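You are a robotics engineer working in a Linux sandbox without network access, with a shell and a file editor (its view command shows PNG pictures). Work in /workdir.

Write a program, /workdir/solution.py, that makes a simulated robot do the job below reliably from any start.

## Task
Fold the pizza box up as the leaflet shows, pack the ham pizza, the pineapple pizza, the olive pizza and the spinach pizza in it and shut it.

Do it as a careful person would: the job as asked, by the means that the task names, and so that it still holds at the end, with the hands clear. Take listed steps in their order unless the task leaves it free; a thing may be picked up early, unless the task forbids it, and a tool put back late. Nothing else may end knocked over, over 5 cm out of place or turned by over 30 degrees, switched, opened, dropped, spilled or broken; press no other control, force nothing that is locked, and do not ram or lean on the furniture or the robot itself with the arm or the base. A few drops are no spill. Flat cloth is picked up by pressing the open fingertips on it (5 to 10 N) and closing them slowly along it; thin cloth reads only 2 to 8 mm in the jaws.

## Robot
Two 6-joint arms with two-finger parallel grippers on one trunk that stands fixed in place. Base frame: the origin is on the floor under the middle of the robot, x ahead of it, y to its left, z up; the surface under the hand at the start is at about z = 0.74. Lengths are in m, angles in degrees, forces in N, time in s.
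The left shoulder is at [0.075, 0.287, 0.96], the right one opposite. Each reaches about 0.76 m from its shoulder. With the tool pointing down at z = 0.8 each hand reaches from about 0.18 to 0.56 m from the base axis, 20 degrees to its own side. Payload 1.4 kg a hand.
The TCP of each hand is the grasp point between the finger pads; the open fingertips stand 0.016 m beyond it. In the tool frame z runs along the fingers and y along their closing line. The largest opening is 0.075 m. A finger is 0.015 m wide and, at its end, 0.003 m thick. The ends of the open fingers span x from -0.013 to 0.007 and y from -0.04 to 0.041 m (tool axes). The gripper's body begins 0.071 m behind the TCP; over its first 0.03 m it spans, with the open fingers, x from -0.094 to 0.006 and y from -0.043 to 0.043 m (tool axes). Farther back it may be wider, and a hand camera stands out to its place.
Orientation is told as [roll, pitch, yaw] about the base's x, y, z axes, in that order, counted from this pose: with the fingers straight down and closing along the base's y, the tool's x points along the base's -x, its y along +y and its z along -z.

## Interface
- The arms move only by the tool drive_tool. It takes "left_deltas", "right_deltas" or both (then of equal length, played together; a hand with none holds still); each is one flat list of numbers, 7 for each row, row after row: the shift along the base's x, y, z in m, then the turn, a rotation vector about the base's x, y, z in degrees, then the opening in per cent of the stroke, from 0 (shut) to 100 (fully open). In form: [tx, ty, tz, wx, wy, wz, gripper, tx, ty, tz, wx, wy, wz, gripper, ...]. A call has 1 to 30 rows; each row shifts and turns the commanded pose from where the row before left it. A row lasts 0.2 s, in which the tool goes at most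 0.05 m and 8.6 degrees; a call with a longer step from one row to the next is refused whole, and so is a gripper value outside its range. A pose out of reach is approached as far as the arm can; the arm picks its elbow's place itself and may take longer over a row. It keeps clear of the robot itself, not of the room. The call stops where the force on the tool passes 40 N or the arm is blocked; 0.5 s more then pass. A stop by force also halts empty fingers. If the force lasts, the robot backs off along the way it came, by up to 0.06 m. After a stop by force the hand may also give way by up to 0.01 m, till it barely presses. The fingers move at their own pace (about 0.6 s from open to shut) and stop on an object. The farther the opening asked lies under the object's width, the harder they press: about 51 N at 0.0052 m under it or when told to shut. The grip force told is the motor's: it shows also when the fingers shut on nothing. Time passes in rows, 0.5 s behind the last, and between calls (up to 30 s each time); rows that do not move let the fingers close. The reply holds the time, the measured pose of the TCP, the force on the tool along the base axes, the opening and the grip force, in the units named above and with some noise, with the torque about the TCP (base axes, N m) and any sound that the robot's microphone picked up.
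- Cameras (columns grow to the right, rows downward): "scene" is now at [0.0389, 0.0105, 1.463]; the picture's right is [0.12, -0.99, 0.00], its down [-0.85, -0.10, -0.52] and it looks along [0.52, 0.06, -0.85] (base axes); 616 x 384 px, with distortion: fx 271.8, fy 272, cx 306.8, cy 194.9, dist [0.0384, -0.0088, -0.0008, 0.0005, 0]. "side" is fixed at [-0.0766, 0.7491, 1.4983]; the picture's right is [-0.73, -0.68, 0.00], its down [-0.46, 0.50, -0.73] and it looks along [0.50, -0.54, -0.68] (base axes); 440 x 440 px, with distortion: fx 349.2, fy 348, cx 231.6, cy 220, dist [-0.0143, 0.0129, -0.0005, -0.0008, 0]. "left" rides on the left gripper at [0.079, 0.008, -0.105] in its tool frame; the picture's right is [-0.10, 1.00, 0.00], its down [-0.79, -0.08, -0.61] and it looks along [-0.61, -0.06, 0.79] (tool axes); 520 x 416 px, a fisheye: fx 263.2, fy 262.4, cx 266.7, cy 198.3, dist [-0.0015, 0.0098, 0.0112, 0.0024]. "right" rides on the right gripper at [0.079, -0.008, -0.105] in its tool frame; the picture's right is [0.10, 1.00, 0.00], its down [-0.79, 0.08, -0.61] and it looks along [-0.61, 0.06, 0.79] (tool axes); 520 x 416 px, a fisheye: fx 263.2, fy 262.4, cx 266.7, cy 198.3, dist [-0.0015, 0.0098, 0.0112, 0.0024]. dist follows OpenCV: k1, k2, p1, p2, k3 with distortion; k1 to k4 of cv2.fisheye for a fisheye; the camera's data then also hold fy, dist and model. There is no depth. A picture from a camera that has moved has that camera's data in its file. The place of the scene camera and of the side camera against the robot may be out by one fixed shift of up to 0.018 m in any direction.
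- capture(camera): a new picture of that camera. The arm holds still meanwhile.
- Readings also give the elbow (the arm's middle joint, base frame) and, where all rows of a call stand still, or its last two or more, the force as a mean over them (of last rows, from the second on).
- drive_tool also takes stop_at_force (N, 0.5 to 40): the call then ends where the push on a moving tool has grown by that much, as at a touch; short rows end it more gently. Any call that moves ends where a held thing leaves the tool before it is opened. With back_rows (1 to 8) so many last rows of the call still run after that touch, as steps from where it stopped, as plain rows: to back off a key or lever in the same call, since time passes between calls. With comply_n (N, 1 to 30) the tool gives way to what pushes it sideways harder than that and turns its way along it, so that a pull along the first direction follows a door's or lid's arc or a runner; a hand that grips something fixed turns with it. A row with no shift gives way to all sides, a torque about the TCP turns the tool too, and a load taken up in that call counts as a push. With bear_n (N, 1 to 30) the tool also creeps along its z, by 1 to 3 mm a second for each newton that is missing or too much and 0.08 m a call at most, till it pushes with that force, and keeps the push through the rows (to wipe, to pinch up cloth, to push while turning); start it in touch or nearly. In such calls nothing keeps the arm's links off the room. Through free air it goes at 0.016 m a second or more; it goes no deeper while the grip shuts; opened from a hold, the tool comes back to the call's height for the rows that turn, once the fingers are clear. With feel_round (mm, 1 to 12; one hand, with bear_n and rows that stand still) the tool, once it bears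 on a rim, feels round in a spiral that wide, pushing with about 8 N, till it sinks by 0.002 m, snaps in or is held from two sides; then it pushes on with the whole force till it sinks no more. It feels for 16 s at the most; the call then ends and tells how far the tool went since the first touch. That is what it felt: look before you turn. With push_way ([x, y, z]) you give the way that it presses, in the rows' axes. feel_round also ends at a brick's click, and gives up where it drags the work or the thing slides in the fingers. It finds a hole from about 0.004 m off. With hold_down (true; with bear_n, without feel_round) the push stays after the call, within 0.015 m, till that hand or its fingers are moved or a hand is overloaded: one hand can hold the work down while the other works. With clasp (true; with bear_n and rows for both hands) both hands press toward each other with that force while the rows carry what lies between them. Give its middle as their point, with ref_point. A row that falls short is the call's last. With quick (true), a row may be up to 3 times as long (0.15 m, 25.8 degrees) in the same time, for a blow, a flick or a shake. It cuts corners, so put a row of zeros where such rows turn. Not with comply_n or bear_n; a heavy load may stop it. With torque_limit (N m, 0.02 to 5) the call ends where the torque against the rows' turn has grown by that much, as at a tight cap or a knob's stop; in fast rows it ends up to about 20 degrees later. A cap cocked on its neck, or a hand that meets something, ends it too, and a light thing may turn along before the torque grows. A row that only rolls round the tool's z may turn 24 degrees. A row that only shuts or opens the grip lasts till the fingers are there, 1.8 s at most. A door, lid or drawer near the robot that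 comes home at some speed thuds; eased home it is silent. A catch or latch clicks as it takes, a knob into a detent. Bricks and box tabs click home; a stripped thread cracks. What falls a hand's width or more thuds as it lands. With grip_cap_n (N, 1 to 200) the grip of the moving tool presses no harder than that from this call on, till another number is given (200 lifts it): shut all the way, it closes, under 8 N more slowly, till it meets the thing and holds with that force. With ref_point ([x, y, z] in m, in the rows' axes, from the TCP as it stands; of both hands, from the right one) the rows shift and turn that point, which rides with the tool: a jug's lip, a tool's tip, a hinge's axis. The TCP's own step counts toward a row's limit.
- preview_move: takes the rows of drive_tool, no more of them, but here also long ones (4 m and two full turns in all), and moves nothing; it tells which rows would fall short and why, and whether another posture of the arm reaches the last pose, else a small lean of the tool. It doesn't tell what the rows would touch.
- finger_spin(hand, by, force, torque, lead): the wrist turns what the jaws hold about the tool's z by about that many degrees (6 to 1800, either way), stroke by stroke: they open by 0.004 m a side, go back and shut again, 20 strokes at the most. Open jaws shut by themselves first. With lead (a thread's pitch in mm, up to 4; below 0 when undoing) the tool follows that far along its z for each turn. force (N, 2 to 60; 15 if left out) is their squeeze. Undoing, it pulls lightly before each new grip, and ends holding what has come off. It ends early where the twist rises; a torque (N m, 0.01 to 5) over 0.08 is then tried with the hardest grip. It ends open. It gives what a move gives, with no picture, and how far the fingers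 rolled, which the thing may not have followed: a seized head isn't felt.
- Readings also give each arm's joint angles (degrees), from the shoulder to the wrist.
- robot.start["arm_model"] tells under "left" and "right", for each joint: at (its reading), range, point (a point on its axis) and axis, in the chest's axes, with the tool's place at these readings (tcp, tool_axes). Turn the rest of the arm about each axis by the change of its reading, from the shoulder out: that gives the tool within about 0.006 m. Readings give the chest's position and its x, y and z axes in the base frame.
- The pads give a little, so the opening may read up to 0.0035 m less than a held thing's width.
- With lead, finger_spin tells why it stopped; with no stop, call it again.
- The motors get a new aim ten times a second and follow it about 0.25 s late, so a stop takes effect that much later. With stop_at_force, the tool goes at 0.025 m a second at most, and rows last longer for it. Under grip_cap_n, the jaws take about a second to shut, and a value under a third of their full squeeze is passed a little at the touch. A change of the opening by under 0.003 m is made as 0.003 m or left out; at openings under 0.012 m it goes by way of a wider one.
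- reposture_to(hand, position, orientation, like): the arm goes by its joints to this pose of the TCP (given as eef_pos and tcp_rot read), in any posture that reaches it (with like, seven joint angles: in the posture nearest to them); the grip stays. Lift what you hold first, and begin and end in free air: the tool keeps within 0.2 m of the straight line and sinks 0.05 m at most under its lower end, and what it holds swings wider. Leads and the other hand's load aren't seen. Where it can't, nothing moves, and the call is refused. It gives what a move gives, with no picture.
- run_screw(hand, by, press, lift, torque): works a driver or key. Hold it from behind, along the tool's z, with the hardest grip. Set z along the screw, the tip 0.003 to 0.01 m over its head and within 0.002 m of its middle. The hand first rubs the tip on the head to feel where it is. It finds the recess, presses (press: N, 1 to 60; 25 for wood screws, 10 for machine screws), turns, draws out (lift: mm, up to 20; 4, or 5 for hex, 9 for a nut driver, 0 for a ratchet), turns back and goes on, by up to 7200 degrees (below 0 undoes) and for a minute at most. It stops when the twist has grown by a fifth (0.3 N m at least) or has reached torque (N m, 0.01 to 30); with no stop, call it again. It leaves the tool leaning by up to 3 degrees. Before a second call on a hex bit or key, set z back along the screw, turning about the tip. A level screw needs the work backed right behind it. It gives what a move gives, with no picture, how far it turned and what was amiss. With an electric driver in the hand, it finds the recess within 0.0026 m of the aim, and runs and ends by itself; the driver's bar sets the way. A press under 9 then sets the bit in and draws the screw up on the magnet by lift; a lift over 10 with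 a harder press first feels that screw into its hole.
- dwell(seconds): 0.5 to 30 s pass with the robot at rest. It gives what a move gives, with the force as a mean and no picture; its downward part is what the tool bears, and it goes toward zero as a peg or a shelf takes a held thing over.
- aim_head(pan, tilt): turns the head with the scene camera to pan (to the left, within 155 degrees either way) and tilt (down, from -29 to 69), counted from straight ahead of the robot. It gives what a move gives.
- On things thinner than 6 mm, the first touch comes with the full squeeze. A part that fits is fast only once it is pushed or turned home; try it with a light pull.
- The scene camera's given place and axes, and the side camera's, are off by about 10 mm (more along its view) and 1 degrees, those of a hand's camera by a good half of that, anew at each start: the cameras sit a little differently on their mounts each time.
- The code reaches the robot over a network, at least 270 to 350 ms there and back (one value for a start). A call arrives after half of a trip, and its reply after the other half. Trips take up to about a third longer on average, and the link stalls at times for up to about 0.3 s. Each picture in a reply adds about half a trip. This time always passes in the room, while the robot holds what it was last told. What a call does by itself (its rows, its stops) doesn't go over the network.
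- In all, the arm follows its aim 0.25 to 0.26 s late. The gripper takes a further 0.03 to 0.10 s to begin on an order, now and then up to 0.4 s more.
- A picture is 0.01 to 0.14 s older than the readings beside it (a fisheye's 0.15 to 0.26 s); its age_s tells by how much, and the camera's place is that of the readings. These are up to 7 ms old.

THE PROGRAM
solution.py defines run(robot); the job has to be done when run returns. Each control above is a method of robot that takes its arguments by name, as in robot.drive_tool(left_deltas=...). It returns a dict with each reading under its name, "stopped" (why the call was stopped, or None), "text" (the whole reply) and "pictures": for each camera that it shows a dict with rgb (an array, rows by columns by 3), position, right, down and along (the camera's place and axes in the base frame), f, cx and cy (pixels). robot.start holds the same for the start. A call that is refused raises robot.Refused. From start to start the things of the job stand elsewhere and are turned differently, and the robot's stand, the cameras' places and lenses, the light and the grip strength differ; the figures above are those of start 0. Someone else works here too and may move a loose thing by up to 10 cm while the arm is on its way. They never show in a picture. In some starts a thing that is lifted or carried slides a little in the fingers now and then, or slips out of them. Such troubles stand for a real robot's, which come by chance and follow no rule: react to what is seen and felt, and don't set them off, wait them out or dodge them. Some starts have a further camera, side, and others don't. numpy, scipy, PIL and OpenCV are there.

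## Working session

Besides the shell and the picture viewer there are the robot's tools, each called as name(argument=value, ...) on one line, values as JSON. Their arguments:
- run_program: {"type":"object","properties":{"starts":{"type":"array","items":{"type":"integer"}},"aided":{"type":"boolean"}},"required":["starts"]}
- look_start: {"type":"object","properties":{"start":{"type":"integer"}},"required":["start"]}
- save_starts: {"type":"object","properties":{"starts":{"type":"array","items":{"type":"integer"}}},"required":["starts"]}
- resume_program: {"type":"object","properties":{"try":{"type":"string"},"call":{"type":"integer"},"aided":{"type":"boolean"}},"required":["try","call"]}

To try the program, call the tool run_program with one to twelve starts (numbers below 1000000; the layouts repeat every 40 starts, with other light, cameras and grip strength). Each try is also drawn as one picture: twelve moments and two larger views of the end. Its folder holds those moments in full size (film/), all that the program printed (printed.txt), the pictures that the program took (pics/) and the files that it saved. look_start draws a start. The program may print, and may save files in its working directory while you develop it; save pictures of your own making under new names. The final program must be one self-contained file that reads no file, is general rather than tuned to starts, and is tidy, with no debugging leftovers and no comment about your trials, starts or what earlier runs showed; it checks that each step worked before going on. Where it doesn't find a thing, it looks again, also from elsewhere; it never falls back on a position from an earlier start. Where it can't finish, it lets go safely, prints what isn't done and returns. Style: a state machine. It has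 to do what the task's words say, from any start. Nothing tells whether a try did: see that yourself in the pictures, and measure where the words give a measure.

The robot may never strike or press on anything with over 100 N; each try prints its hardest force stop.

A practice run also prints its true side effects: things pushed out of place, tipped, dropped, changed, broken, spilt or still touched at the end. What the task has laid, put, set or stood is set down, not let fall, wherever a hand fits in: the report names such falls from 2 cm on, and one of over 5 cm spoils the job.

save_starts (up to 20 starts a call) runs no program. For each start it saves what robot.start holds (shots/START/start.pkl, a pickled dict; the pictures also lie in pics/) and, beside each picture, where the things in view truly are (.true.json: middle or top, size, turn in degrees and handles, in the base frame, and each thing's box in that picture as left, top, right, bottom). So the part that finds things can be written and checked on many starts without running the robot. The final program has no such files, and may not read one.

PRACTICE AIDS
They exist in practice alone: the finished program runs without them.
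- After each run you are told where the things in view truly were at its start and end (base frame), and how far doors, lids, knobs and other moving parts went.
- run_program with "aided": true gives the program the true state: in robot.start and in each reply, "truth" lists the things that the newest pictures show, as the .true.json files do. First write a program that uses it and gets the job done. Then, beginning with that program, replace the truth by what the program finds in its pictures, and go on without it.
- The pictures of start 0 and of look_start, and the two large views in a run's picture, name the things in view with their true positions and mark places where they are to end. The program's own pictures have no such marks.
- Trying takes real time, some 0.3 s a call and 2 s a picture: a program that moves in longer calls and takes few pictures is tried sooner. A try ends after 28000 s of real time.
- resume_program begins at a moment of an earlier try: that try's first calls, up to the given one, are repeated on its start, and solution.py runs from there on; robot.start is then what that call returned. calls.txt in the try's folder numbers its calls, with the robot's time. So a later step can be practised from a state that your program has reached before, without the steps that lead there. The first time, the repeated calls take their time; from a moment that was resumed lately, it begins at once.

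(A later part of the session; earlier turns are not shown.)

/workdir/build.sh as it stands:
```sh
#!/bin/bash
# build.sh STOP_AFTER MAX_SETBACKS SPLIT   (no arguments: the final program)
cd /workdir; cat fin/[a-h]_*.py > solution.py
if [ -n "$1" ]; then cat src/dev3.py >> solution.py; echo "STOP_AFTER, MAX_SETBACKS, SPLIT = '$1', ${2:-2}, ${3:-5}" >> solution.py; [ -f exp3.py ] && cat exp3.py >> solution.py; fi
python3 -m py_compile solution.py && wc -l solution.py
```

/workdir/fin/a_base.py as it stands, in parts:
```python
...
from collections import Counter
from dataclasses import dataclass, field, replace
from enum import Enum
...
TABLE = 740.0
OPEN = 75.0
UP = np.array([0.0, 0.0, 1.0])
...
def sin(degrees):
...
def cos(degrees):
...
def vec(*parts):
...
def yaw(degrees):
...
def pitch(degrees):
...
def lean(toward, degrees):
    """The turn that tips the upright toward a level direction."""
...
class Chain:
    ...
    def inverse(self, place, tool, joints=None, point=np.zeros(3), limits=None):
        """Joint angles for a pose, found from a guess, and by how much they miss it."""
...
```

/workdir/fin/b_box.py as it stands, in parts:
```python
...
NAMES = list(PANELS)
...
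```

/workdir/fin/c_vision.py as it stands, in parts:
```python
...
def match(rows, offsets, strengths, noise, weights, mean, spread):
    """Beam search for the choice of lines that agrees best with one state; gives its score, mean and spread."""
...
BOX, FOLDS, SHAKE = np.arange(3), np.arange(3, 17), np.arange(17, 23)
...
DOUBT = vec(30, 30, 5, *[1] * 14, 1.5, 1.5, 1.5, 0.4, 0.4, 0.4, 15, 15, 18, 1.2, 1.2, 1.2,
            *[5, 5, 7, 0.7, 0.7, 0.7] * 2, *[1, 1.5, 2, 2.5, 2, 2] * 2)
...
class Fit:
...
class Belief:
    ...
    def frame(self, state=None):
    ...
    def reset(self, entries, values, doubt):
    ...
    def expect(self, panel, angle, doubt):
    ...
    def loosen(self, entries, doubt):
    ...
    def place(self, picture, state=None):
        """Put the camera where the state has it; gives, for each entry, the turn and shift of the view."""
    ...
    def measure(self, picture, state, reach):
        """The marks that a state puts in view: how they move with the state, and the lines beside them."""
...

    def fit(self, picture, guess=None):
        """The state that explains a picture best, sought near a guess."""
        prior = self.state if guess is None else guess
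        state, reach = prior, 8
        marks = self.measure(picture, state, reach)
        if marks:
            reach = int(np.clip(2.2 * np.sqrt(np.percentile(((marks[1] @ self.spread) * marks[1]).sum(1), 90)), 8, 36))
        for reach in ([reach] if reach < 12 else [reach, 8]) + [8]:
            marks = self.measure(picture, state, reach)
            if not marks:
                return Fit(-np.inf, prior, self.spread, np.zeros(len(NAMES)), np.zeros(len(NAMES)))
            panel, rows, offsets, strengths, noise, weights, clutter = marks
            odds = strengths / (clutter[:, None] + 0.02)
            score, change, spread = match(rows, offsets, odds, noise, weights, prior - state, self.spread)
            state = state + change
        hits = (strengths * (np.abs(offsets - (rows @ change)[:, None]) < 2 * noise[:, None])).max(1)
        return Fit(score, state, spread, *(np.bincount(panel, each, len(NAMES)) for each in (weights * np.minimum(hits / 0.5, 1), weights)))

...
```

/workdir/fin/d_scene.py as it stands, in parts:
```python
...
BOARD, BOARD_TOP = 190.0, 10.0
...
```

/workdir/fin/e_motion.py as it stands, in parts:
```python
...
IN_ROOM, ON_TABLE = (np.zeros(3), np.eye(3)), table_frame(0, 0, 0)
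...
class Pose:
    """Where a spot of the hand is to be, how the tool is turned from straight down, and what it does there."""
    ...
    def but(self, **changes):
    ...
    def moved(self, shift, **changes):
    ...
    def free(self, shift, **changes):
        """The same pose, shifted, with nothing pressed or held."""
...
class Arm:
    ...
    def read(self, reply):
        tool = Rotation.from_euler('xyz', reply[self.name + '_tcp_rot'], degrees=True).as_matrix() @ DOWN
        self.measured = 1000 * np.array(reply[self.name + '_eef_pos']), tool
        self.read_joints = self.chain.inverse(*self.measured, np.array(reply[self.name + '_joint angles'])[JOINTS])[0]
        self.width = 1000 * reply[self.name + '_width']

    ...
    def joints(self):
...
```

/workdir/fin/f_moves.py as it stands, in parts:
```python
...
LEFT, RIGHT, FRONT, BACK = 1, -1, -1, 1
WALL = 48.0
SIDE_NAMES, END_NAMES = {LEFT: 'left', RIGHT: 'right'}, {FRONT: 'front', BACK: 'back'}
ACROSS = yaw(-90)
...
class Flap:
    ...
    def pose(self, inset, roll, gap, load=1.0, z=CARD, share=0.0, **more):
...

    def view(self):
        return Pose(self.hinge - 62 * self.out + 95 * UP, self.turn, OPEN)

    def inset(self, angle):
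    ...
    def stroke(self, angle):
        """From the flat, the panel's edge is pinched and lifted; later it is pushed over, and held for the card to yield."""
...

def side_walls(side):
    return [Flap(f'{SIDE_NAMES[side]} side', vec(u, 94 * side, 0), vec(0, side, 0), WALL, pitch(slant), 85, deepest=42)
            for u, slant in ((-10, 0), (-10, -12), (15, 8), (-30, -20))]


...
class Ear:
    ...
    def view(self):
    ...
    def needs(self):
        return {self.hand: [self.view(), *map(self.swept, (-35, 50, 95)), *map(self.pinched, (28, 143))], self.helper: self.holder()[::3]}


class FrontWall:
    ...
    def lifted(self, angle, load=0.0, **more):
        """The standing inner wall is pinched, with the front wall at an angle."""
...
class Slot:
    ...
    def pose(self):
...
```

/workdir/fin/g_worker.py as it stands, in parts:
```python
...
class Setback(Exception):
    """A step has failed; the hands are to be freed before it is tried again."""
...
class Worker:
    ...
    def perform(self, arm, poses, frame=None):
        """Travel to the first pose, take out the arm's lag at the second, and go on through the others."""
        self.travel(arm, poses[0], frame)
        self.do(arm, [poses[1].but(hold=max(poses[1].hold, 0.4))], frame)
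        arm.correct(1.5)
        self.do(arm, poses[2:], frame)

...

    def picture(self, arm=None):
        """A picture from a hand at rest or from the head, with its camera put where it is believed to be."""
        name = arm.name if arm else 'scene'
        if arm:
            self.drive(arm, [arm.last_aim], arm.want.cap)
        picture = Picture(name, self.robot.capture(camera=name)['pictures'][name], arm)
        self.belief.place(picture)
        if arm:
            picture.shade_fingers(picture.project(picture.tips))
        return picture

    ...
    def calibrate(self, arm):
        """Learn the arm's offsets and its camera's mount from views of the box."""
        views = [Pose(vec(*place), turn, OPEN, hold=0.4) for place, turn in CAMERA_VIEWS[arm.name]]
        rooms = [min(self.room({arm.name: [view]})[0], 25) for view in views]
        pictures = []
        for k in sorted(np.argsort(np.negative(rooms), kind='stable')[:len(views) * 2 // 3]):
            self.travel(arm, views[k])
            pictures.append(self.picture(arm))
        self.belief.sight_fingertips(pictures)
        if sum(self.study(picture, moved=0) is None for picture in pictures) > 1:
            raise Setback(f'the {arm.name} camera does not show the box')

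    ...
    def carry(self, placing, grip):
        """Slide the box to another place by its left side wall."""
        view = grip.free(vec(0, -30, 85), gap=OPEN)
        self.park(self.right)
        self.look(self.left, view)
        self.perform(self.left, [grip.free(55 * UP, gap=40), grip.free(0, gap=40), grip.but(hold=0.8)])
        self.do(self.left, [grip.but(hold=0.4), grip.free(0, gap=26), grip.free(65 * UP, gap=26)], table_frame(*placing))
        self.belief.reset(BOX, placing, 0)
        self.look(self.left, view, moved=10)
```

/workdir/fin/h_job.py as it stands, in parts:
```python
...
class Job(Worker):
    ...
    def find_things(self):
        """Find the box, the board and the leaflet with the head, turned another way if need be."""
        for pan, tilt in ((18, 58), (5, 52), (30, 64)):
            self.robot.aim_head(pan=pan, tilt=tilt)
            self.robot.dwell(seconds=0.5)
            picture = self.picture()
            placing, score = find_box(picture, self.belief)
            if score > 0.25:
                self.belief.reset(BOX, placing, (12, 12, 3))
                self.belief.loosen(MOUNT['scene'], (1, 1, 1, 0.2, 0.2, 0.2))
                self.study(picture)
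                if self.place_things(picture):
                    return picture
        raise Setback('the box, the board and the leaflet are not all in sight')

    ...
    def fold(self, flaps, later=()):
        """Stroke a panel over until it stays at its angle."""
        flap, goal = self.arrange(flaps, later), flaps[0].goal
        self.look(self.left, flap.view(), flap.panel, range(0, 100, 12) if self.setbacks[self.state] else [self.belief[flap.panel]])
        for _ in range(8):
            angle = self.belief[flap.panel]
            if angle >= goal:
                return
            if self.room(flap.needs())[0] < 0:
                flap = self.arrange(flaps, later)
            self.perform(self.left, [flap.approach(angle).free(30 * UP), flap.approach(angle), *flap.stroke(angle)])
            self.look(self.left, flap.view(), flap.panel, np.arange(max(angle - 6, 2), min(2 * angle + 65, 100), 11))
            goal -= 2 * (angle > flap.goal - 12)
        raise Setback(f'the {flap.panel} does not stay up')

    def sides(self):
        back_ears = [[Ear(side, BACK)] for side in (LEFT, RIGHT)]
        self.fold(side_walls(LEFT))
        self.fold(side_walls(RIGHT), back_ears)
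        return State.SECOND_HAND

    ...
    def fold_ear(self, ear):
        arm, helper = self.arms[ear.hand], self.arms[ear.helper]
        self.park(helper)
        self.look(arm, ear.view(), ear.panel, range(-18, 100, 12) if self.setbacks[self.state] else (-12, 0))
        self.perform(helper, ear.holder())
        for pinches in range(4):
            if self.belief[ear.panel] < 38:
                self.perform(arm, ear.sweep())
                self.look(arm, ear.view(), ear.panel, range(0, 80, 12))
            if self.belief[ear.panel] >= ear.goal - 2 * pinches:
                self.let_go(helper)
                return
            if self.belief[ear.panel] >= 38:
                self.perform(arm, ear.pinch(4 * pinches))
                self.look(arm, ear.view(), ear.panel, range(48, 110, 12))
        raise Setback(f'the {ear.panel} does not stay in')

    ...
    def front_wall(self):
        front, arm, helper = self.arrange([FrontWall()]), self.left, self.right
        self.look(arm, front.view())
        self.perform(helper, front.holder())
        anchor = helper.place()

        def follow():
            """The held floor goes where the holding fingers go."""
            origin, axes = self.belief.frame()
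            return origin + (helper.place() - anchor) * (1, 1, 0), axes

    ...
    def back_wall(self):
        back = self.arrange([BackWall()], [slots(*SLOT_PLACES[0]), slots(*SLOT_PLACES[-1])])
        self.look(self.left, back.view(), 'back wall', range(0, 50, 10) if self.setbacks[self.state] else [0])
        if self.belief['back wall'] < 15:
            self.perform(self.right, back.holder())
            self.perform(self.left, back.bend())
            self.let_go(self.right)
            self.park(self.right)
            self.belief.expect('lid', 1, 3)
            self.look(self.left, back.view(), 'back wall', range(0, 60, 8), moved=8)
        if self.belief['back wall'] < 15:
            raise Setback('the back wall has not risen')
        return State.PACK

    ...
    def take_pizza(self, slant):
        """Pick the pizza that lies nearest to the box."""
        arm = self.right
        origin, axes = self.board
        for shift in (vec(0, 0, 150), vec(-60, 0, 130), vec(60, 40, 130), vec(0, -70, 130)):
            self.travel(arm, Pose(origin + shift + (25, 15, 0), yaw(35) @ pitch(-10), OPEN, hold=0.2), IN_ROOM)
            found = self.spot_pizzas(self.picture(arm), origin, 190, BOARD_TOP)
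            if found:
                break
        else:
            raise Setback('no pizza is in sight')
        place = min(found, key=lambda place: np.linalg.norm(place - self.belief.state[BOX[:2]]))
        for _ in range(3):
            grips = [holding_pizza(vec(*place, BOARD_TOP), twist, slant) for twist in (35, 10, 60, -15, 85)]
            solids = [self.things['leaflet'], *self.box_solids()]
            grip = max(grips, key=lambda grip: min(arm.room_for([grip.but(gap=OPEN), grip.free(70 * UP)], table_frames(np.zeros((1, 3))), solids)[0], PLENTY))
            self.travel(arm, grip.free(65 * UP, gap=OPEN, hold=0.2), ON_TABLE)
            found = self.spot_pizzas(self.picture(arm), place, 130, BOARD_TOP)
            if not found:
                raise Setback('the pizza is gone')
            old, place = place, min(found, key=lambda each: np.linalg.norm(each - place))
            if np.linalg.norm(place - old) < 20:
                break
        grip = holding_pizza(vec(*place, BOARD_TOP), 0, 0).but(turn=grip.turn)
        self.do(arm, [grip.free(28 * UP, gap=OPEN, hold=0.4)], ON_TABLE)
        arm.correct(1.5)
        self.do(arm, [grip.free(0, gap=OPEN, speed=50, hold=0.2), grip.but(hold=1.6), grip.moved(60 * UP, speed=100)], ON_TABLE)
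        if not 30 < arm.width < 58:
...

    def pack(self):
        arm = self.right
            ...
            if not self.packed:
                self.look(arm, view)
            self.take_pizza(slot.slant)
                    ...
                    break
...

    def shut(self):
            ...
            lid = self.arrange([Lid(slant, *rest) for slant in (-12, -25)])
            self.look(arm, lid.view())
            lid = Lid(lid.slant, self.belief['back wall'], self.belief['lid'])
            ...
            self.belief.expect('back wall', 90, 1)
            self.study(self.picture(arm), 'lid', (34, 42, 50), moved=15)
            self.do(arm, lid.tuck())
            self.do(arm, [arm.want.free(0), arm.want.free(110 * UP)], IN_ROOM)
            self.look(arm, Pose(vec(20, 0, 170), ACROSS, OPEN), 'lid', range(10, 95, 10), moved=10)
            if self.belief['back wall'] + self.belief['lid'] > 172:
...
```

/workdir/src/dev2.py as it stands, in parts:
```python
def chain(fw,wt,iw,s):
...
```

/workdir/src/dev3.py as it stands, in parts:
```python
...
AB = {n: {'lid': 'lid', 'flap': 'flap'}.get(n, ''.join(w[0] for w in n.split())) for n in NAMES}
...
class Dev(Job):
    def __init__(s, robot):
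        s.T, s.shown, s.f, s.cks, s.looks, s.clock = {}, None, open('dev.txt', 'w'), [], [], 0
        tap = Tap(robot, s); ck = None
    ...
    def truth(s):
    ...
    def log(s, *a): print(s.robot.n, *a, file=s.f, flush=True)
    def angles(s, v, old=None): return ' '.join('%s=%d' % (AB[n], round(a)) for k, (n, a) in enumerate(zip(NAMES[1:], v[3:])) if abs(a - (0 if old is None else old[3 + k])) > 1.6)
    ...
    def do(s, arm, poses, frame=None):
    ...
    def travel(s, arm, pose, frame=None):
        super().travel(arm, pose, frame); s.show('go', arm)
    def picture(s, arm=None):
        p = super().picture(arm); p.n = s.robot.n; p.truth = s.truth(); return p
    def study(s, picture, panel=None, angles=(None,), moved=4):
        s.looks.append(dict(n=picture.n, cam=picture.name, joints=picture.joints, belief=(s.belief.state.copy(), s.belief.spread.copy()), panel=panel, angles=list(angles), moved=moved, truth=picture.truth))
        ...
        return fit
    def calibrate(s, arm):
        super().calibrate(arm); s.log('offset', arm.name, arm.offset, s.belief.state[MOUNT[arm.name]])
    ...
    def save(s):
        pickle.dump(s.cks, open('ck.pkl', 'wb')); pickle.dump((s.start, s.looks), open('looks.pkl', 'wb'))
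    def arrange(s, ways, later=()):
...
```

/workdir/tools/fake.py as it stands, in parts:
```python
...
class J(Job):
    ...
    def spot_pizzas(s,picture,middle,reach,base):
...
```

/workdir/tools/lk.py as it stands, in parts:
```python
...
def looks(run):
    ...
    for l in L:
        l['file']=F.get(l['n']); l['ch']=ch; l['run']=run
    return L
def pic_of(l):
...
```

```bash
cd /workdir && python3 - <<'EOF'
import re
def sub(f,a,b,n=1):
    s=open(f).read(); assert s.count(a)>=1,(f,a); open(f,'w').write(s.replace(a,b) if n==0 else s.replace(a,b,n))
G='fin/g_worker.py'; F='fin/f_moves.py'; H='fin/h_job.py'; C='fin/c_vision.py'; E='fin/e_motion.py'; D='src/dev3.py'
s=open(G).read()
a=s.index('    def study('); b=s.index('    def calibrate(')
s=s[:a]+'''    def study(self, pictures, panel=None, angles=(None,), moved=4):
        """Fit the box to pictures, trying each of the angles for one panel; tells whether they bear a fit out."""
        self.belief.loosen(FOLDS, np.where(np.abs(self.belief.state[FOLDS]) > 8, 1.5, 0.3))
        for doubt in (moved, 22):
            self.belief.loosen(BOX, (doubt, doubt, doubt / 3))
            best = max((self.belief.explain(pictures, panel, angle) for angle in angles), key=lambda fit: fit.score)
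            if best.share() > 0.5 and (panel is None or best.share(panel) > 0.45):
                self.belief.state, self.belief.spread = best.state, best.spread
                return best
        return None

    def look(self, arm, views, panel=None, angles=(None,), moved=4):
        """Find the box anew and measure a panel's angle, from other places if the first don't show it."""
        for shift in (0, vec(20, -15 * arm.side, 35)):
            if self.study([self.picture(arm, view.moved(shift)) for view in views], panel, angles, moved):
                return
        raise Setback(f'the {panel or "box"} is not where it should be')

'''+s[b:]
s=s.replace('''    def picture(self, arm=None):
        """A picture from a hand at rest or from the head, with its camera put where it is believed to be."""
        name = arm.name if arm else 'scene'
        if arm:
''','''    def picture(self, arm=None, view=None, frame=None):
        """A picture from a hand at rest or from the head, with its camera put where it is believed to be."""
        name = arm.name if arm else 'scene'
        if view:
            self.travel(arm, view.but(hold=0.2), frame)
        if arm:
''')
s=s.replace('''        pictures = []
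        for k in sorted(np.argsort(np.negative(rooms), kind='stable')[:len(views) * 2 // 3]):
            self.travel(arm, views[k])
            pictures.append(self.picture(arm))
''','''        pictures = [self.picture(arm, views[k]) for k in sorted(np.argsort(np.negative(rooms), kind='stable')[:len(views) * 2 // 3])]
''').replace("turn, OPEN, hold=0.4) for place","turn, OPEN) for place").replace('self.study(picture, moved=0)','self.study([picture], moved=0)')
s=s.replace('self.look(self.left, view)','self.look(self.left, [view])').replace('self.look(self.left, view, moved=10)','self.look(self.left, [view], moved=10)')
s=s.replace('''        """Travel to the first pose, take out the arm's lag at the second, and go on through the others."""''','''        """Travel to the first pose, take out the arm's lag at the second, and go on through the others."""''')
open(G,'w').write(s)

s=open(C).read()
a=s.index('    def fit(self')
s=s[:a]+'''    def fit(self, picture):
        """Take up the state that explains a picture best; gives the score and the marks found and sought."""
        state, reach = self.state, 8
        marks = self.measure(picture, state, reach)
        if marks:
            reach = int(np.clip(2.2 * np.sqrt(np.percentile(((marks[1] @ self.spread) * marks[1]).sum(1), 90)), 8, 36))
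        for reach in ([reach] if reach < 12 else [reach, 8]) + [8]:
            marks = self.measure(picture, state, reach)
            if not marks:
                return 0.0, np.zeros(len(NAMES)), np.zeros(len(NAMES))
            panel, rows, offsets, strengths, noise, weights, clutter = marks
            odds = strengths / (clutter[:, None] + 0.02)
            score, change, spread = match(rows, offsets, odds, noise, weights, self.state - state, self.spread)
            state = state + change
        self.state, self.spread = state, (spread + spread.T) / 2
        self.reset(SHAKE, 0, DOUBT[SHAKE])
        hits = (strengths * (np.abs(offsets - (rows @ change)[:, None]) < 2 * noise[:, None])).max(1)
        return score, *(np.bincount(panel, each, len(NAMES)) for each in (weights * np.minimum(hits / 0.5, 1), weights))

    def explain(self, pictures, panel=None, angle=None):
        """What would follow from pictures if a panel stood near an angle."""
        trial = deepcopy(self)
        if panel:
            trial.expect(panel, angle, 6)
        score, found, sought = map(sum, zip(*map(trial.fit, pictures)))
        return Fit(score, trial.state, trial.spread, found, sought)
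'''
open(C,'w').write(s)
sub('fin/a_base.py','from dataclasses','from copy import deepcopy\nfrom dataclasses')
sub(E,"        self.width = 1000 * reply[self.name + '_width']","        self.width, self.moment = 1000 * reply[self.name + '_width'], 1000 * np.array(reply[self.name + '_moment'])")

s=open(F).read()
a=s.index('    def view(self):\n        return Pose(self.hinge'); b=s.index('def side_walls')
s=s[:a]+'''    def views(self):
        """From one side alone, the panel's edge looks the same at two angles."""
        return [Pose(self.hinge + offset * self.out + 95 * UP, self.turn, OPEN) for offset in (-62, 18)]

    def inset(self, angle):
        return min(18, 64 - self.width) if angle < FLAT else min(self.deepest, 69 - self.width * cos(angle))

    def approach(self, angle):
        inset = self.inset(angle) - 5 * (angle >= FLAT)
        above = self.pose(inset, 2, OPEN, 0, 22 + self.width * sin(angle), hold=0.2)
        return [above.free(30 * UP), above, self.pose(inset, 2, OPEN, 0, 8, speed=80)]

    def levelled(self, roll):
        return self.pose(self.inset(0), roll, min(self.inset(0) + self.width + 9, OPEN), share=0.3, hold=0.2)

    def lift(self, roll):
        """The edge of the flat panel is pinched against the grip of the pressing finger, and lifted."""
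        inset = self.inset(0)
        return [self.pose(inset, roll, inset + self.width - 1, share=0.3, grip=True, cap=16, hold=0.6),
                self.pose(inset, -28, inset + self.width - 5, grip=True, cap=16), *self.leave(inset)]

    def push(self, angle):
        """The slanting panel is pushed over; once it goes far over, it is held there for the card to yield."""
        inset = self.inset(angle)
        moves = [self.pose(inset, 0, OPEN, 0, 0, speed=60), self.pose(inset, 0, OPEN, 0.9, hold=0.2),
                 self.pose(inset, 0, inset + 30, 0.9, cap=12, hold=0.6), self.pose(inset, -19, 0.45 * inset + 33, cap=12, hold=0.2)]
        if inset <= 26:
            return [*moves, self.pose(inset, -40, 0.4 * inset + 30, cap=12, hold=0.4), *self.leave(inset)]
        return [*moves, self.pose(inset, -34, 0.4 * inset + 21, cap=16, hold=0.4),
                self.pose(inset, np.interp(inset, (32, 42), (-42, -50)), 20, grip=True, cap=np.interp(inset, (32, 42), (20, 26)), hold=11),
                self.pose(inset, -38, 48, 0.6), *self.leave(inset)]

    def leave(self, inset):
        return [self.pose(inset, -20, 70, 0.2), self.pose(inset, -3, OPEN, 0, 12), self.pose(inset, 0, OPEN, 0, 80)]

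    def needs(self):
        return {'left': [*self.views(), self.levelled(3), self.lift(3)[1], *self.push(90)[1:6:4]]}


'''+s[b:]
s=s.replace("WALL = 48.0\n","WALL, FLAT = 48.0, 6.0\n")
s=s.replace('''    def view(self):
        return Pose(vec(95 * self.end, 80 * self.side, 105), lean((0, self.side), 12), OPEN)
''','''    def views(self):
        return [Pose(vec(95 * self.end + u, v * self.side, 105), lean((0, self.side), 12), OPEN) for u, v in ((45, 30), (0, 80))]
''').replace("self.hand: [self.view(), *map(self.swept","self.hand: [*self.views(), *map(self.swept")
open(F,'w').write(s)

s=open(H).read()
s=s.replace('self.study(picture)','self.study([picture])').replace('flap.view()','flap.views()').replace('ear.view()','ear.views()')
for x in ('front.view()','back.view()','lid.view()'): s=s.replace(x,'['+x+']')
s=s.replace("self.look(arm, view)","self.look(arm, [view])").replace("Pose(vec(20, 0, 170), ACROSS, OPEN), 'lid'","[Pose(vec(20, 0, 170), ACROSS, OPEN)], 'lid'").replace("self.study(self.picture(arm), 'lid'","self.study([self.picture(arm)], 'lid'")
s=s.replace('''            self.perform(self.left, [flap.approach(angle).free(30 * UP), flap.approach(angle), *flap.stroke(angle)])
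            self.look(self.left, flap.views(), flap.panel, np.arange(max(angle - 6, 2), min(2 * angle + 65, 100), 11))
''','''            self.perform(self.left, flap.approach(angle))
            self.do(self.left, flap.lift(self.level(flap)) if angle < FLAT else flap.push(angle))
            self.look(self.left, flap.views(), flap.panel, np.arange(2, min(2 * angle + 60, 100), 11))
''').replace('''    def sides(self):''','''    def level(self, flap):
        """Land astride a flat panel and find the roll at which both fingertips bear."""
        arm, roll = self.left, 3.0
        self.do(arm, [flap.levelled(roll).free(-3 * UP, speed=60)])
        for _ in range(8):
            self.do(arm, [flap.levelled(roll)])
            share = 0.5 - arm.moment @ self.belief.frame()[1] @ np.cross(UP, flap.out) / (flap.force * arm.width)
            if 0.2 < share < 0.7:
                break
            roll += 0.8 * np.sign(0.5 - share)
        return roll

    def sides(self):''')
s=s.replace('''            self.travel(arm, Pose(origin + shift + (25, 15, 0), yaw(35) @ pitch(-10), OPEN, hold=0.2), IN_ROOM)
            found = self.spot_pizzas(self.picture(arm), origin, 190, BOARD_TOP)
''','''            view = Pose(origin + shift + (25, 15, 0), yaw(35) @ pitch(-10), OPEN)
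            found = self.spot_pizzas(self.picture(arm, view, IN_ROOM), origin, 190, BOARD_TOP)
''').replace('''            self.travel(arm, grip.free(65 * UP, gap=OPEN, hold=0.2), ON_TABLE)
            found = self.spot_pizzas(self.picture(arm), place, 130, BOARD_TOP)
''','''            found = self.spot_pizzas(self.picture(arm, grip.free(65 * UP, gap=OPEN), ON_TABLE), place, 130, BOARD_TOP)
''')
open(H,'w').write(s)

s=open(D).read()
a=s.index('    def picture('); b=s.index('    def calibrate(')
s=s[:a]+'''    def picture(s, arm=None, view=None, frame=None):
        p = super().picture(arm, view, frame); p.n = s.robot.n; p.truth = s.truth(); return p
    def study(s, pictures, panel=None, angles=(None,), moved=4):
        picture = pictures[-1]
        s.looks.append(dict(pics=[dict(n=p.n, cam=p.name, joints=p.joints) for p in pictures], n=picture.n, belief=(s.belief.state.copy(), s.belief.spread.copy()), panel=panel, angles=list(angles), moved=moved, truth=picture.truth))
        t = time.process_time(); fit = super().study(pictures, panel, angles, moved); t = time.process_time() - t
        e = s.belief.state[:17] - picture.truth
        s.log('SEE', picture.n, picture.name, panel or '', 'FAIL' if not fit else 'sh %.2f' % fit.share() + (' %.2f a=%d' % (fit.share(panel), s.belief[panel]) if panel else ''), 'err', e[:3], ' '.join('%s%+d' % (AB[n], round(x)) for n, x in zip(NAMES[1:], e[3:]) if abs(x) > 3), '%.1fs' % t)
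        return fit
    def level(s, flap):
        r = super().level(flap); s.log('LEVEL %.1f %.2f' % (r, 0.5 - s.left.moment @ s.belief.frame()[1] @ np.cross(UP, flap.out) / (flap.force * s.left.width))); return r
    def drive(s, arm, aims, cap):
        super().drive(arm, aims, cap)
        s.joints.append(dict(n=s.robot.n, h=arm.name, wanted=arm.wanted.copy(), trim=arm.trim.copy(), lead=arm.lead.copy(), read=arm.read_joints.copy(), sent=arm.chain.inverse(*arm.sent, arm.wanted)[0], push=arm.want.push.copy(), z=arm.want.place[2] - TABLE, rows=len(aims)))
'''+s[b:]
s=s.replace("s.T, s.shown, s.f,","s.joints = []; s.T, s.shown, s.f,").replace("pickle.dump(s.cks, open('ck.pkl', 'wb'));","pickle.dump(s.joints, open('joints.pkl', 'wb')); pickle.dump(s.cks, open('ck.pkl', 'wb'));")
open(D,'w').write(s)

s=open('tools/lk.py').read()
s=s.replace("        l['file']=F.get(l['n']); l['ch']=ch; l['run']=run","        l['run']=run\n        for p in l['pics']: p['file']=F.get(p['n']); p['ch']=ch")
open('tools/lk.py','w').write(s)
EOF
ls exp3.py; ./build.sh SIDES 2 0.5; cat tools/fake.py | head -40
```

```text
1648 solution.py
"""Kinematic smoke test: perfect tracking, looks stubbed."""
from plan import *
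class Fake:
    class Refused(Exception): pass
    def __init__(s,st):
        s.start=st; s.ch={h:Chain(st['arm_model'][h],np.array(st['chest position'])) for h in HANDS}; s.r={k:v for k,v in st.items()}; s.r['stopped']=None; s.r['text']='heard: click'; s.t=0; s.n=0
        s.cmd={h:[1000*np.array(st[h+'_eef_pos']),Rotation.from_euler('xyz',st[h+'_tcp_rot'],degrees=True).as_matrix()@DOWN] for h in HANDS}; s.q={h:np.array(st[h+'_joint angles'])[JOINTS] for h in HANDS}; s.worst=0
    def drive_tool(s,grip_cap_n=200,**k):
        for h in HANDS:
            if h+'_deltas' not in k: continue
            rows=np.reshape(k[h+'_deltas'],(-1,7)); assert 0<len(rows)<=30; s.t+=0.2*len(rows)+0.9; s.n+=1
            for r in rows:
                assert np.linalg.norm(r[:3])<=0.05 and np.linalg.norm(r[3:6])<=8.6 and 0<=r[6]<=100
                s.cmd[h]=[s.cmd[h][0]+1000*r[:3],rotation(r[3:6])@s.cmd[h][1]]; s.q[h],m=s.ch[h].inverse(*s.cmd[h],s.q[h],limits=s.ch[h].limits); s.worst=max(s.worst,m)
            a=s.job.arms[h]; q=s.q[h] if not a.want.push.any() else a.wanted; p,R,_=s.ch[h].forward(q); q7=np.zeros(7); q7[JOINTS]=q
            s.r.update({h+'_eef_pos':p/1000,h+'_tcp_rot':Rotation.from_matrix(R@DOWN).as_euler('xyz',degrees=True),h+'_joint angles':q7,h+'_width':a.want.gap/1000})
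        return s.r
    def aim_head(s,**k): return s.r
    def dwell(s,**k): return s.r
    def capture(s,camera): s.t+=0.6; return s.r
class J(Job):
    def study(s,picture,panel=None,angles=(None,),moved=4):
        if panel and len(angles)>2: s.belief.expect(panel,min(max(angles)-(25 if max(angles)<85 else 8),90),1)
        return Fit(0,0,0,np.full(15,5.),np.full(15,5.))
    def spot_pizzas(s,picture,middle,reach,base):
        o,A=s.belief.frame()
        if base==CARD: return [(o+A@vec(*p,0))[:2] for p in SLOT_PLACES[:len(s.packed)+1]]
        return [(s.board[0]+s.board[1]@vec(*p,0))[:2] for p in [(45,45),(-45,45),(45,-45),(-45,-45)][len(s.packed):]]
    def step(s):
        old=s.state; Job.step(s); print(old.name,'%ds'%s.robot.t,s.robot.n,'miss %.1f'%s.robot.worst,s.belief.state[:3].round()); s.robot.worst=0
for s in map(int,sys.argv[1:]):
    import vis; l=LAY[s]; vis.find_box=lambda p,b:(l['box'],1); vis.find_board=lambda p:(l['board'],1); vis.find_leaflet=lambda p:(l['leaflet'] if l['sure'] else vec(560,380,0),1)
    Belief.sight_fingertips=lambda *a:True
    r=Fake(pickle.load(open(f'shots/{s}/start.pkl','rb'))); j=r.job=J(r); j.run()ls: cannot access 'exp3.py': No such file or directory
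```

run_program(starts=[4,18,26,8], aided=true)

```text
start 4: the program ran to its end; ended at 331 s after 164 calls; force stops 0; side effects: none; picture: runs/068_start4/film.png
truly, at the start (base frame, m): pizza box middle [0.371, 0.069, 0.741], turned -98.0 degrees; ham pizza middle [0.463, -0.282, 0.759], turned -96.0 degrees; pizza box inside top [0.373, 0.069, 0.743], turned -98.0 degrees; pineapple pizza middle [0.472, -0.192, 0.759], turned -26.0 degrees; olive pizza middle [0.374, -0.273, 0.759], turned 44.0 degrees; spinach pizza middle [0.382, -0.184, 0.759], turned 114.0 degrees; pizza box front wall middle [0.259, 0.086, 0.741], turned to -0.0 degrees (shut 90.0, open 0.0); small beech board middle [0.423, -0.233, 0.745], turned -96.0 degrees; pizza box wall top middle [0.232, 0.09, 0.741], turned to -0.0 degrees (shut 90.0, open 0.0); pizza box inner wall middle [0.205, 0.094, 0.741], turned to -0.0 degrees (shut 90.0, open 0.0); pizza box left side middle [0.389, 0.186, 0.741], turned to 0.0 degrees (shut 90.0, open 0.0); pizza box left front ear middle [0.275, 0.203, 0.741], turned to -0.0 degrees (shut 90.0, open 0.0); pizza box right side middle [0.354, -0.047, 0.741], turned to 0.0 degrees (shut 90.0, open 0.0); pizza box right front ear middle [0.24, -0.03, 0.741], turned to -0.0 degrees (shut 90.0, open 0.0); pizza box back wall middle [0.483, 0.053, 0.741], turned to -0.0 degrees (shut 90.0, open 0.0); pizza box left back ear middle [0.5, 0.169, 0.741], turned to 0.0 degrees (shut 90.0, open 0.0)
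truly, at the end (base frame, m): pizza box middle [0.385, 0.102, 0.741], turned -100.0 degrees; ham pizza middle [0.463, -0.282, 0.759], turned -96.0 degrees; pizza box inside top [0.387, 0.101, 0.743], turned -100.0 degrees; pineapple pizza middle [0.472, -0.192, 0.759], turned -26.0 degrees; olive pizza middle [0.374, -0.273, 0.759], turned 44.0 degrees; spinach pizza middle [0.382, -0.184, 0.759], turned 114.0 degrees; pizza box right side middle [0.369, 0.007, 0.766], turned to 86.2 degrees (shut 90.0, open 0.0); pizza box right front ear middle [0.255, 0.024, 0.765], turned to -6.4 degrees (shut 90.0, open 0.0); pizza box right back ear middle [0.479, -0.015, 0.765], turned to -6.7 degrees (shut 90.0, open 0.0); pizza box front wall middle [0.274, 0.121, 0.742], turned to 0.1 degrees (shut 90.0, open 0.0); pizza box wall top middle [0.247, 0.126, 0.742], turned to -0.0 degrees (shut 90.0, open 0.0); pizza box back wall middle [0.497, 0.082, 0.742], turned to 0.0 degrees (shut 90.0, open 0.0); pizza box inner wall middle [0.22, 0.13, 0.742], turned to -0.0 degrees (shut 90.0, open 0.0); pizza box left side middle [0.402, 0.196, 0.766], turned to 85.5 degrees (shut 90.0, open 0.0); pizza box left front ear middle [0.289, 0.22, 0.765], turned to -8.3 degrees (shut 90.0, open 0.0); small beech board middle [0.423, -0.233, 0.745], turned -96.0 degrees
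truly, parts that move: pizza box front wall turns from 90 (shut) to 0 (open) degrees: -0 at the start, -0 to 0.6 on the way, 0.1 at the end; pizza box wall top turns from 90 (shut) to 0 (open) degrees: -0 at the start, -0 to -0 on the way, -0 at the end; pizza box inner wall turns from 90 (shut) to 0 (open) degrees: -0 at the start, -0 to -0 on the way, -0 at the end; pizza box left side turns from 90 (shut) to 0 (open) degrees: 0 at the start, 0 to 146 on the way, 85.5 at the end; pizza box left front ear turns from 90 (shut) to 0 (open) degrees: -0 at the start, -23 to -0 on the way, -8.3 at the end; pizza box right side turns from 90 (shut) to 0 (open) degrees: 0 at the start, 0 to 144.8 on the way, 86.2 at the end; pizza box right front ear turns from 90 (shut) to 0 (open) degrees: -0 at the start, -20 to 0.3 on the way, -6.4 at the end; pizza box back wall turns from 90 (shut) to 0 (open) degrees: -0 at the start, -0 to 0.2 on the way, 0 at the end
SURVEY 43s [371 69 -8] 
SIDES 326s [385 102 -10] ls=86 rs=86 lfe=-8 rfe=-6 lbe=-8 rbe=-7

start 18: the program ran to its end; ended at 336 s after 165 calls; force stops 0; side effects: none; picture: runs/068_start18/film.png
truly, at the start (base frame, m): pizza box middle [0.393, 0.075, 0.741], turned -92.0 degrees; ham pizza middle [0.483, -0.153, 0.759], turned -2.0 degrees; pizza box inside top [0.395, 0.075, 0.743], turned -92.0 degrees; pineapple pizza middle [0.394, -0.15, 0.759], turned 68.0 degrees; olive pizza middle [0.48, -0.242, 0.759], turned 138.0 degrees; spinach pizza middle [0.391, -0.239, 0.759], turned -152.0 degrees; pizza box wall top middle [0.252, 0.079, 0.741], turned to -0.0 degrees (shut 90.0, open 0.0); pizza box front wall middle [0.28, 0.078, 0.741], turned to -0.0 degrees (shut 90.0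, open 0.0); pizza box inner wall middle [0.225, 0.08, 0.741], turned to 0.0 degrees (shut 90.0, open 0.0); pizza box right front ear middle [0.275, -0.04, 0.741], turned to -0.0 degrees (shut 90.0, open 0.0); small beech board middle [0.437, -0.196, 0.745], turned -2.0 degrees; pizza box left front ear middle [0.281, 0.196, 0.741], turned to -0.0 degrees (shut 90.0, open 0.0); pizza box right side middle [0.39, -0.043, 0.741], turned to 0.0 degrees (shut 90.0, open 0.0); pizza box left side middle [0.396, 0.193, 0.741], turned to 0.0 degrees (shut 90.0, open 0.0); pizza box back wall middle [0.506, 0.072, 0.741], turned to -0.0 degrees (shut 90.0, open 0.0); pizza box right back ear middle [0.502, -0.046, 0.741], turned to 0.0 degrees (shut 90.0, open 0.0)
truly, at the end (base frame, m): pizza box middle [0.402, 0.102, 0.741], turned -94.0 degrees; ham pizza middle [0.483, -0.153, 0.759], turned -2.0 degrees; pizza box inside top [0.404, 0.102, 0.743], turned -94.0 degrees; pineapple pizza middle [0.394, -0.15, 0.759], turned 68.0 degrees; olive pizza middle [0.48, -0.242, 0.759], turned 138.0 degrees; spinach pizza middle [0.391, -0.239, 0.759], turned -152.0 degrees; pizza box right side middle [0.396, 0.007, 0.766], turned to 87.2 degrees (shut 90.0, open 0.0); pizza box right front ear middle [0.281, 0.01, 0.765], turned to -9.4 degrees (shut 90.0, open 0.0); pizza box right back ear middle [0.508, -0.005, 0.765], turned to -9.7 degrees (shut 90.0, open 0.0); pizza box front wall middle [0.289, 0.11, 0.742], turned to 0.3 degrees (shut 90.0, open 0.0); pizza box wall top middle [0.262, 0.112, 0.742], turned to -0.1 degrees (shut 90.0, open 0.0); pizza box back wall middle [0.515, 0.094, 0.742], turned to 0.0 degrees (shut 90.0, open 0.0); pizza box inner wall middle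 [0.235, 0.114, 0.742], turned to -0.0 degrees (shut 90.0, open 0.0); pizza box left side middle [0.409, 0.198, 0.766], turned to 86.2 degrees (shut 90.0, open 0.0); small beech board middle [0.437, -0.196, 0.745], turned -2.0 degrees; pizza box left front ear middle [0.295, 0.21, 0.765], turned to -8.9 degrees (shut 90.0, open 0.0)
truly, parts that move: pizza box wall top turns from 90 (shut) to 0 (open) degrees: -0 at the start, -0.1 to -0 on the way, -0.1 at the end; pizza box front wall turns from 90 (shut) to 0 (open) degrees: -0 at the start, -0 to 0.3 on the way, 0.3 at the end; pizza box inner wall turns from 90 (shut) to 0 (open) degrees: 0 at the start, 0 to 0 on the way, -0 at the end; pizza box right front ear turns from 90 (shut) to 0 (open) degrees: -0 at the start, -25.1 to -0 on the way, -9.4 at the end; pizza box left front ear turns from 90 (shut) to 0 (open) degrees: -0 at the start, -24 to -0 on the way, -8.9 at the end; pizza box right side turns from 90 (shut) to 0 (open) degrees: 0 at the start, 0 to 146.7 on the way, 87.2 at the end; pizza box left side turns from 90 (shut) to 0 (open) degrees: 0 at the start, 0 to 146.3 on the way, 86.2 at the end; pizza box back wall turns from 90 (shut) to 0 (open) degrees: -0 at the start, -0 to 0.2 on the way, 0 at the end
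SURVEY 45s [393 75 -2] 
SIDES 331s [402 102 -4] ls=86 rs=87 lfe=-9 rfe=-9 lbe=-9 rbe=-10

start 26: the program ran to its end; ended at 311 s after 158 calls; force stops 0; side effects: none; picture: runs/068_start26/film.png
truly, at the start (base frame, m): pizza box middle [0.379, 0.2, 0.741], turned -106.0 degrees; ham pizza middle [0.477, -0.109, 0.759], turned 102.0 degrees; pizza box inside top [0.381, 0.199, 0.743], turned -106.0 degrees; pineapple pizza middle [0.495, -0.197, 0.759], turned 172.0 degrees; olive pizza middle [0.565, -0.091, 0.759], turned -118.0 degrees; spinach pizza middle [0.583, -0.179, 0.759], turned -48.0 degrees; pizza box right side middle [0.347, 0.086, 0.741], turned to 0.0 degrees (shut 90.0, open 0.0); pizza box right front ear middle [0.237, 0.118, 0.741], turned to -0.0 degrees (shut 90.0, open 0.0); pizza box front wall middle [0.27, 0.231, 0.741], turned to -0.0 degrees (shut 90.0, open 0.0); pizza box wall top middle [0.244, 0.238, 0.741], turned to -0.0 degrees (shut 90.0, open 0.0); pizza box inner wall middle [0.218, 0.245, 0.741], turned to -0.0 degrees (shut 90.0, open 0.0); pizza box right back ear middle [0.456, 0.056, 0.741], turned to 0.0 degrees (shut 90.0, open 0.0); pizza box back wall middle [0.488, 0.169, 0.741], turned to -0.0 degrees (shut 90.0, open 0.0); pizza box left side middle [0.411, 0.314, 0.741], turned to 0.0 degrees (shut 90.0, open 0.0); pizza box left front ear middle [0.301, 0.345, 0.741], turned to -0.0 degrees (shut 90.0, open 0.0); pizza box left back ear middle [0.52, 0.283, 0.741], turned to 0.0 degrees (shut 90.0, open 0.0)
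truly, at the end (base frame, m): pizza box middle [0.38, 0.198, 0.742], turned -105.0 degrees; ham pizza middle [0.477, -0.109, 0.759], turned 102.0 degrees; pizza box inside top [0.382, 0.198, 0.743], turned -105.0 degrees; pineapple pizza middle [0.495, -0.197, 0.759], turned 172.0 degrees; olive pizza middle [0.565, -0.091, 0.759], turned -118.0 degrees; spinach pizza middle [0.583, -0.179, 0.759], turned -48.0 degrees; pizza box right side middle [0.355, 0.106, 0.766], turned to 86.9 degrees (shut 90.0, open 0.0); pizza box right front ear middle [0.243, 0.133, 0.765], turned to -8.6 degrees (shut 90.0, open 0.0); pizza box right back ear middle [0.462, 0.072, 0.765], turned to -8.9 degrees (shut 90.0, open 0.0); pizza box front wall middle [0.271, 0.228, 0.742], turned to 0.1 degrees (shut 90.0, open 0.0); pizza box back wall middle [0.49, 0.168, 0.742], turned to -0.0 degrees (shut 90.0, open 0.0); pizza box wall top middle [0.245, 0.236, 0.742], turned to -0.0 degrees (shut 90.0, open 0.0); pizza box inner wall middle [0.219, 0.243, 0.742], turned to -0.0 degrees (shut 90.0, open 0.0); pizza box left side middle [0.406, 0.29, 0.766], turned to 86.6 degrees (shut 90.0, open 0.0); pizza box left front ear middle [0.296, 0.325, 0.765], turned to -8.1 degrees (shut 90.0, open 0.0); pizza box left back ear middle [0.515, 0.264, 0.765], turned to -8.4 degrees (shut 90.0, open 0.0)
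truly, parts that move: pizza box right side turns from 90 (shut) to 0 (open) degrees: 0 at the start, 0 to 146.2 on the way, 86.9 at the end; pizza box right front ear turns from 90 (shut) to 0 (open) degrees: -0 at the start, -23.8 to 0.1 on the way, -8.6 at the end; pizza box front wall turns from 90 (shut) to 0 (open) degrees: -0 at the start, -0 to 0.3 on the way, 0.1 at the end; pizza box wall top turns from 90 (shut) to 0 (open) degrees: -0 at the start, -0 to -0 on the way, -0 at the end; pizza box inner wall turns from 90 (shut) to 0 (open) degrees: -0 at the start, -0 to -0 on the way, -0 at the end; pizza box right back ear turns from 90 (shut) to 0 (open) degrees: 0 at the start, -24.2 to 0 on the way, -8.9 at the end; pizza box back wall turns from 90 (shut) to 0 (open) degrees: -0 at the start, -0 to 0.3 on the way, -0 at the end; pizza box left side turns from 90 (shut) to 0 (open) degrees: 0 at the start, 0 to 145.8 on the way, 86.6 at the end
SURVEY 41s [379 200 -16] 
SIDES 305s [380 198 -15] ls=87 rs=87 lfe=-8 rfe=-9 lbe=-8 rbe=-9

start 8: the program ran to its end; ended at 380 s after 195 calls; force stops 0; side effects: none; picture: runs/068_start8/film.png
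truly, at the start (base frame, m): pizza box middle [0.388, 0.05, 0.741], turned -82.0 degrees; ham pizza middle [0.509, -0.243, 0.759], turned -66.0 degrees; pizza box inside top [0.39, 0.05, 0.743], turned -82.0 degrees; pineapple pizza middle [0.473, -0.161, 0.759], turned 4.0 degrees; olive pizza middle [0.427, -0.279, 0.759], turned 74.0 degrees; spinach pizza middle [0.391, -0.197, 0.759], turned 144.0 degrees; pizza box front wall middle [0.276, 0.034, 0.741], turned to -0.0 degrees (shut 90.0, open 0.0); pizza box wall top middle [0.249, 0.031, 0.741], turned to -0.0 degrees (shut 90.0, open 0.0); pizza box inner wall middle [0.222, 0.027, 0.741], turned to 0.0 degrees (shut 90.0, open 0.0); pizza box left front ear middle [0.258, 0.151, 0.741], turned to -0.0 degrees (shut 90.0, open 0.0); small beech board middle [0.45, -0.22, 0.745], turned -66.0 degrees; pizza box right front ear middle [0.291, -0.083, 0.741], turned to -0.0 degrees (shut 90.0, open 0.0); pizza box left side middle [0.372, 0.167, 0.741], turned to 0.0 degrees (shut 90.0, open 0.0); pizza box right side middle [0.404, -0.067, 0.741], turned to 0.0 degrees (shut 90.0, open 0.0); pizza box back wall middle [0.5, 0.066, 0.741], turned to -0.0 degrees (shut 90.0, open 0.0); pizza box right back ear middle [0.516, -0.051, 0.741], turned to 0.0 degrees (shut 90.0, open 0.0)
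truly, at the end (base frame, m): pizza box middle [0.398, 0.079, 0.741], turned -92.0 degrees; ham pizza middle [0.509, -0.243, 0.759], turned -66.0 degrees; pizza box inside top [0.4, 0.079, 0.743], turned -92.0 degrees; pineapple pizza middle [0.473, -0.161, 0.759], turned 4.0 degrees; olive pizza middle [0.427, -0.279, 0.759], turned 74.0 degrees; spinach pizza middle [0.391, -0.197, 0.759], turned 144.0 degrees; pizza box right side middle [0.394, -0.017, 0.766], turned to 86.0 degrees (shut 90.0, open 0.0); pizza box right front ear middle [0.28, -0.015, 0.765], turned to -5.6 degrees (shut 90.0, open 0.0); pizza box right back ear middle [0.507, -0.024, 0.765], turned to -5.9 degrees (shut 90.0, open 0.0); pizza box front wall middle [0.285, 0.084, 0.742], turned to 0.4 degrees (shut 90.0, open 0.0); pizza box back wall middle [0.511, 0.075, 0.742], turned to 0.0 degrees (shut 90.0, open 0.0); pizza box wall top middle [0.258, 0.085, 0.742], turned to -0.0 degrees (shut 90.0, open 0.0); pizza box inner wall middle [0.231, 0.086, 0.742], turned to -0.1 degrees (shut 90.0, open 0.0); small beech board middle [0.45, -0.22, 0.745], turned -66.0 degrees; pizza box left side middle [0.402, 0.175, 0.766], turned to 86.1 degrees (shut 90.0, open 0.0); pizza box left front ear middle [0.288, 0.183, 0.765], turned to -7.6 degrees (shut 90.0, open 0.0)
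truly, parts that move: pizza box front wall turns from 90 (shut) to 0 (open) degrees: -0 at the start, -0 to 0.6 on the way, 0.4 at the end; pizza box wall top turns from 90 (shut) to 0 (open) degrees: -0 at the start, -0 to 0.1 on the way, -0 at the end; pizza box inner wall turns from 90 (shut) to 0 (open) degrees: 0 at the start, -0.1 to 0 on the way, -0.1 at the end; pizza box left front ear turns from 90 (shut) to 0 (open) degrees: -0 at the start, -22 to -0 on the way, -7.6 at the end; pizza box right front ear turns from 90 (shut) to 0 (open) degrees: -0 at the start, -18.8 to 0.9 on the way, -5.6 at the end; pizza box left side turns from 90 (shut) to 0 (open) degrees: 0 at the start, 0 to 145.6 on the way, 86.1 at the end; pizza box right side turns from 90 (shut) to 0 (open) degrees: 0 at the start, 0 to 144.4 on the way, 86 at the end; pizza box back wall turns from 90 (shut) to 0 (open) degrees: -0 at the start, -1 to 0.4 on the way, 0 at the end
SURVEY 43s [388 50 8] 
SIDES 374s [398 79 -2] ls=86 rs=86 lfe=-8 rfe=-6 lbe=-8 rbe=-6
```

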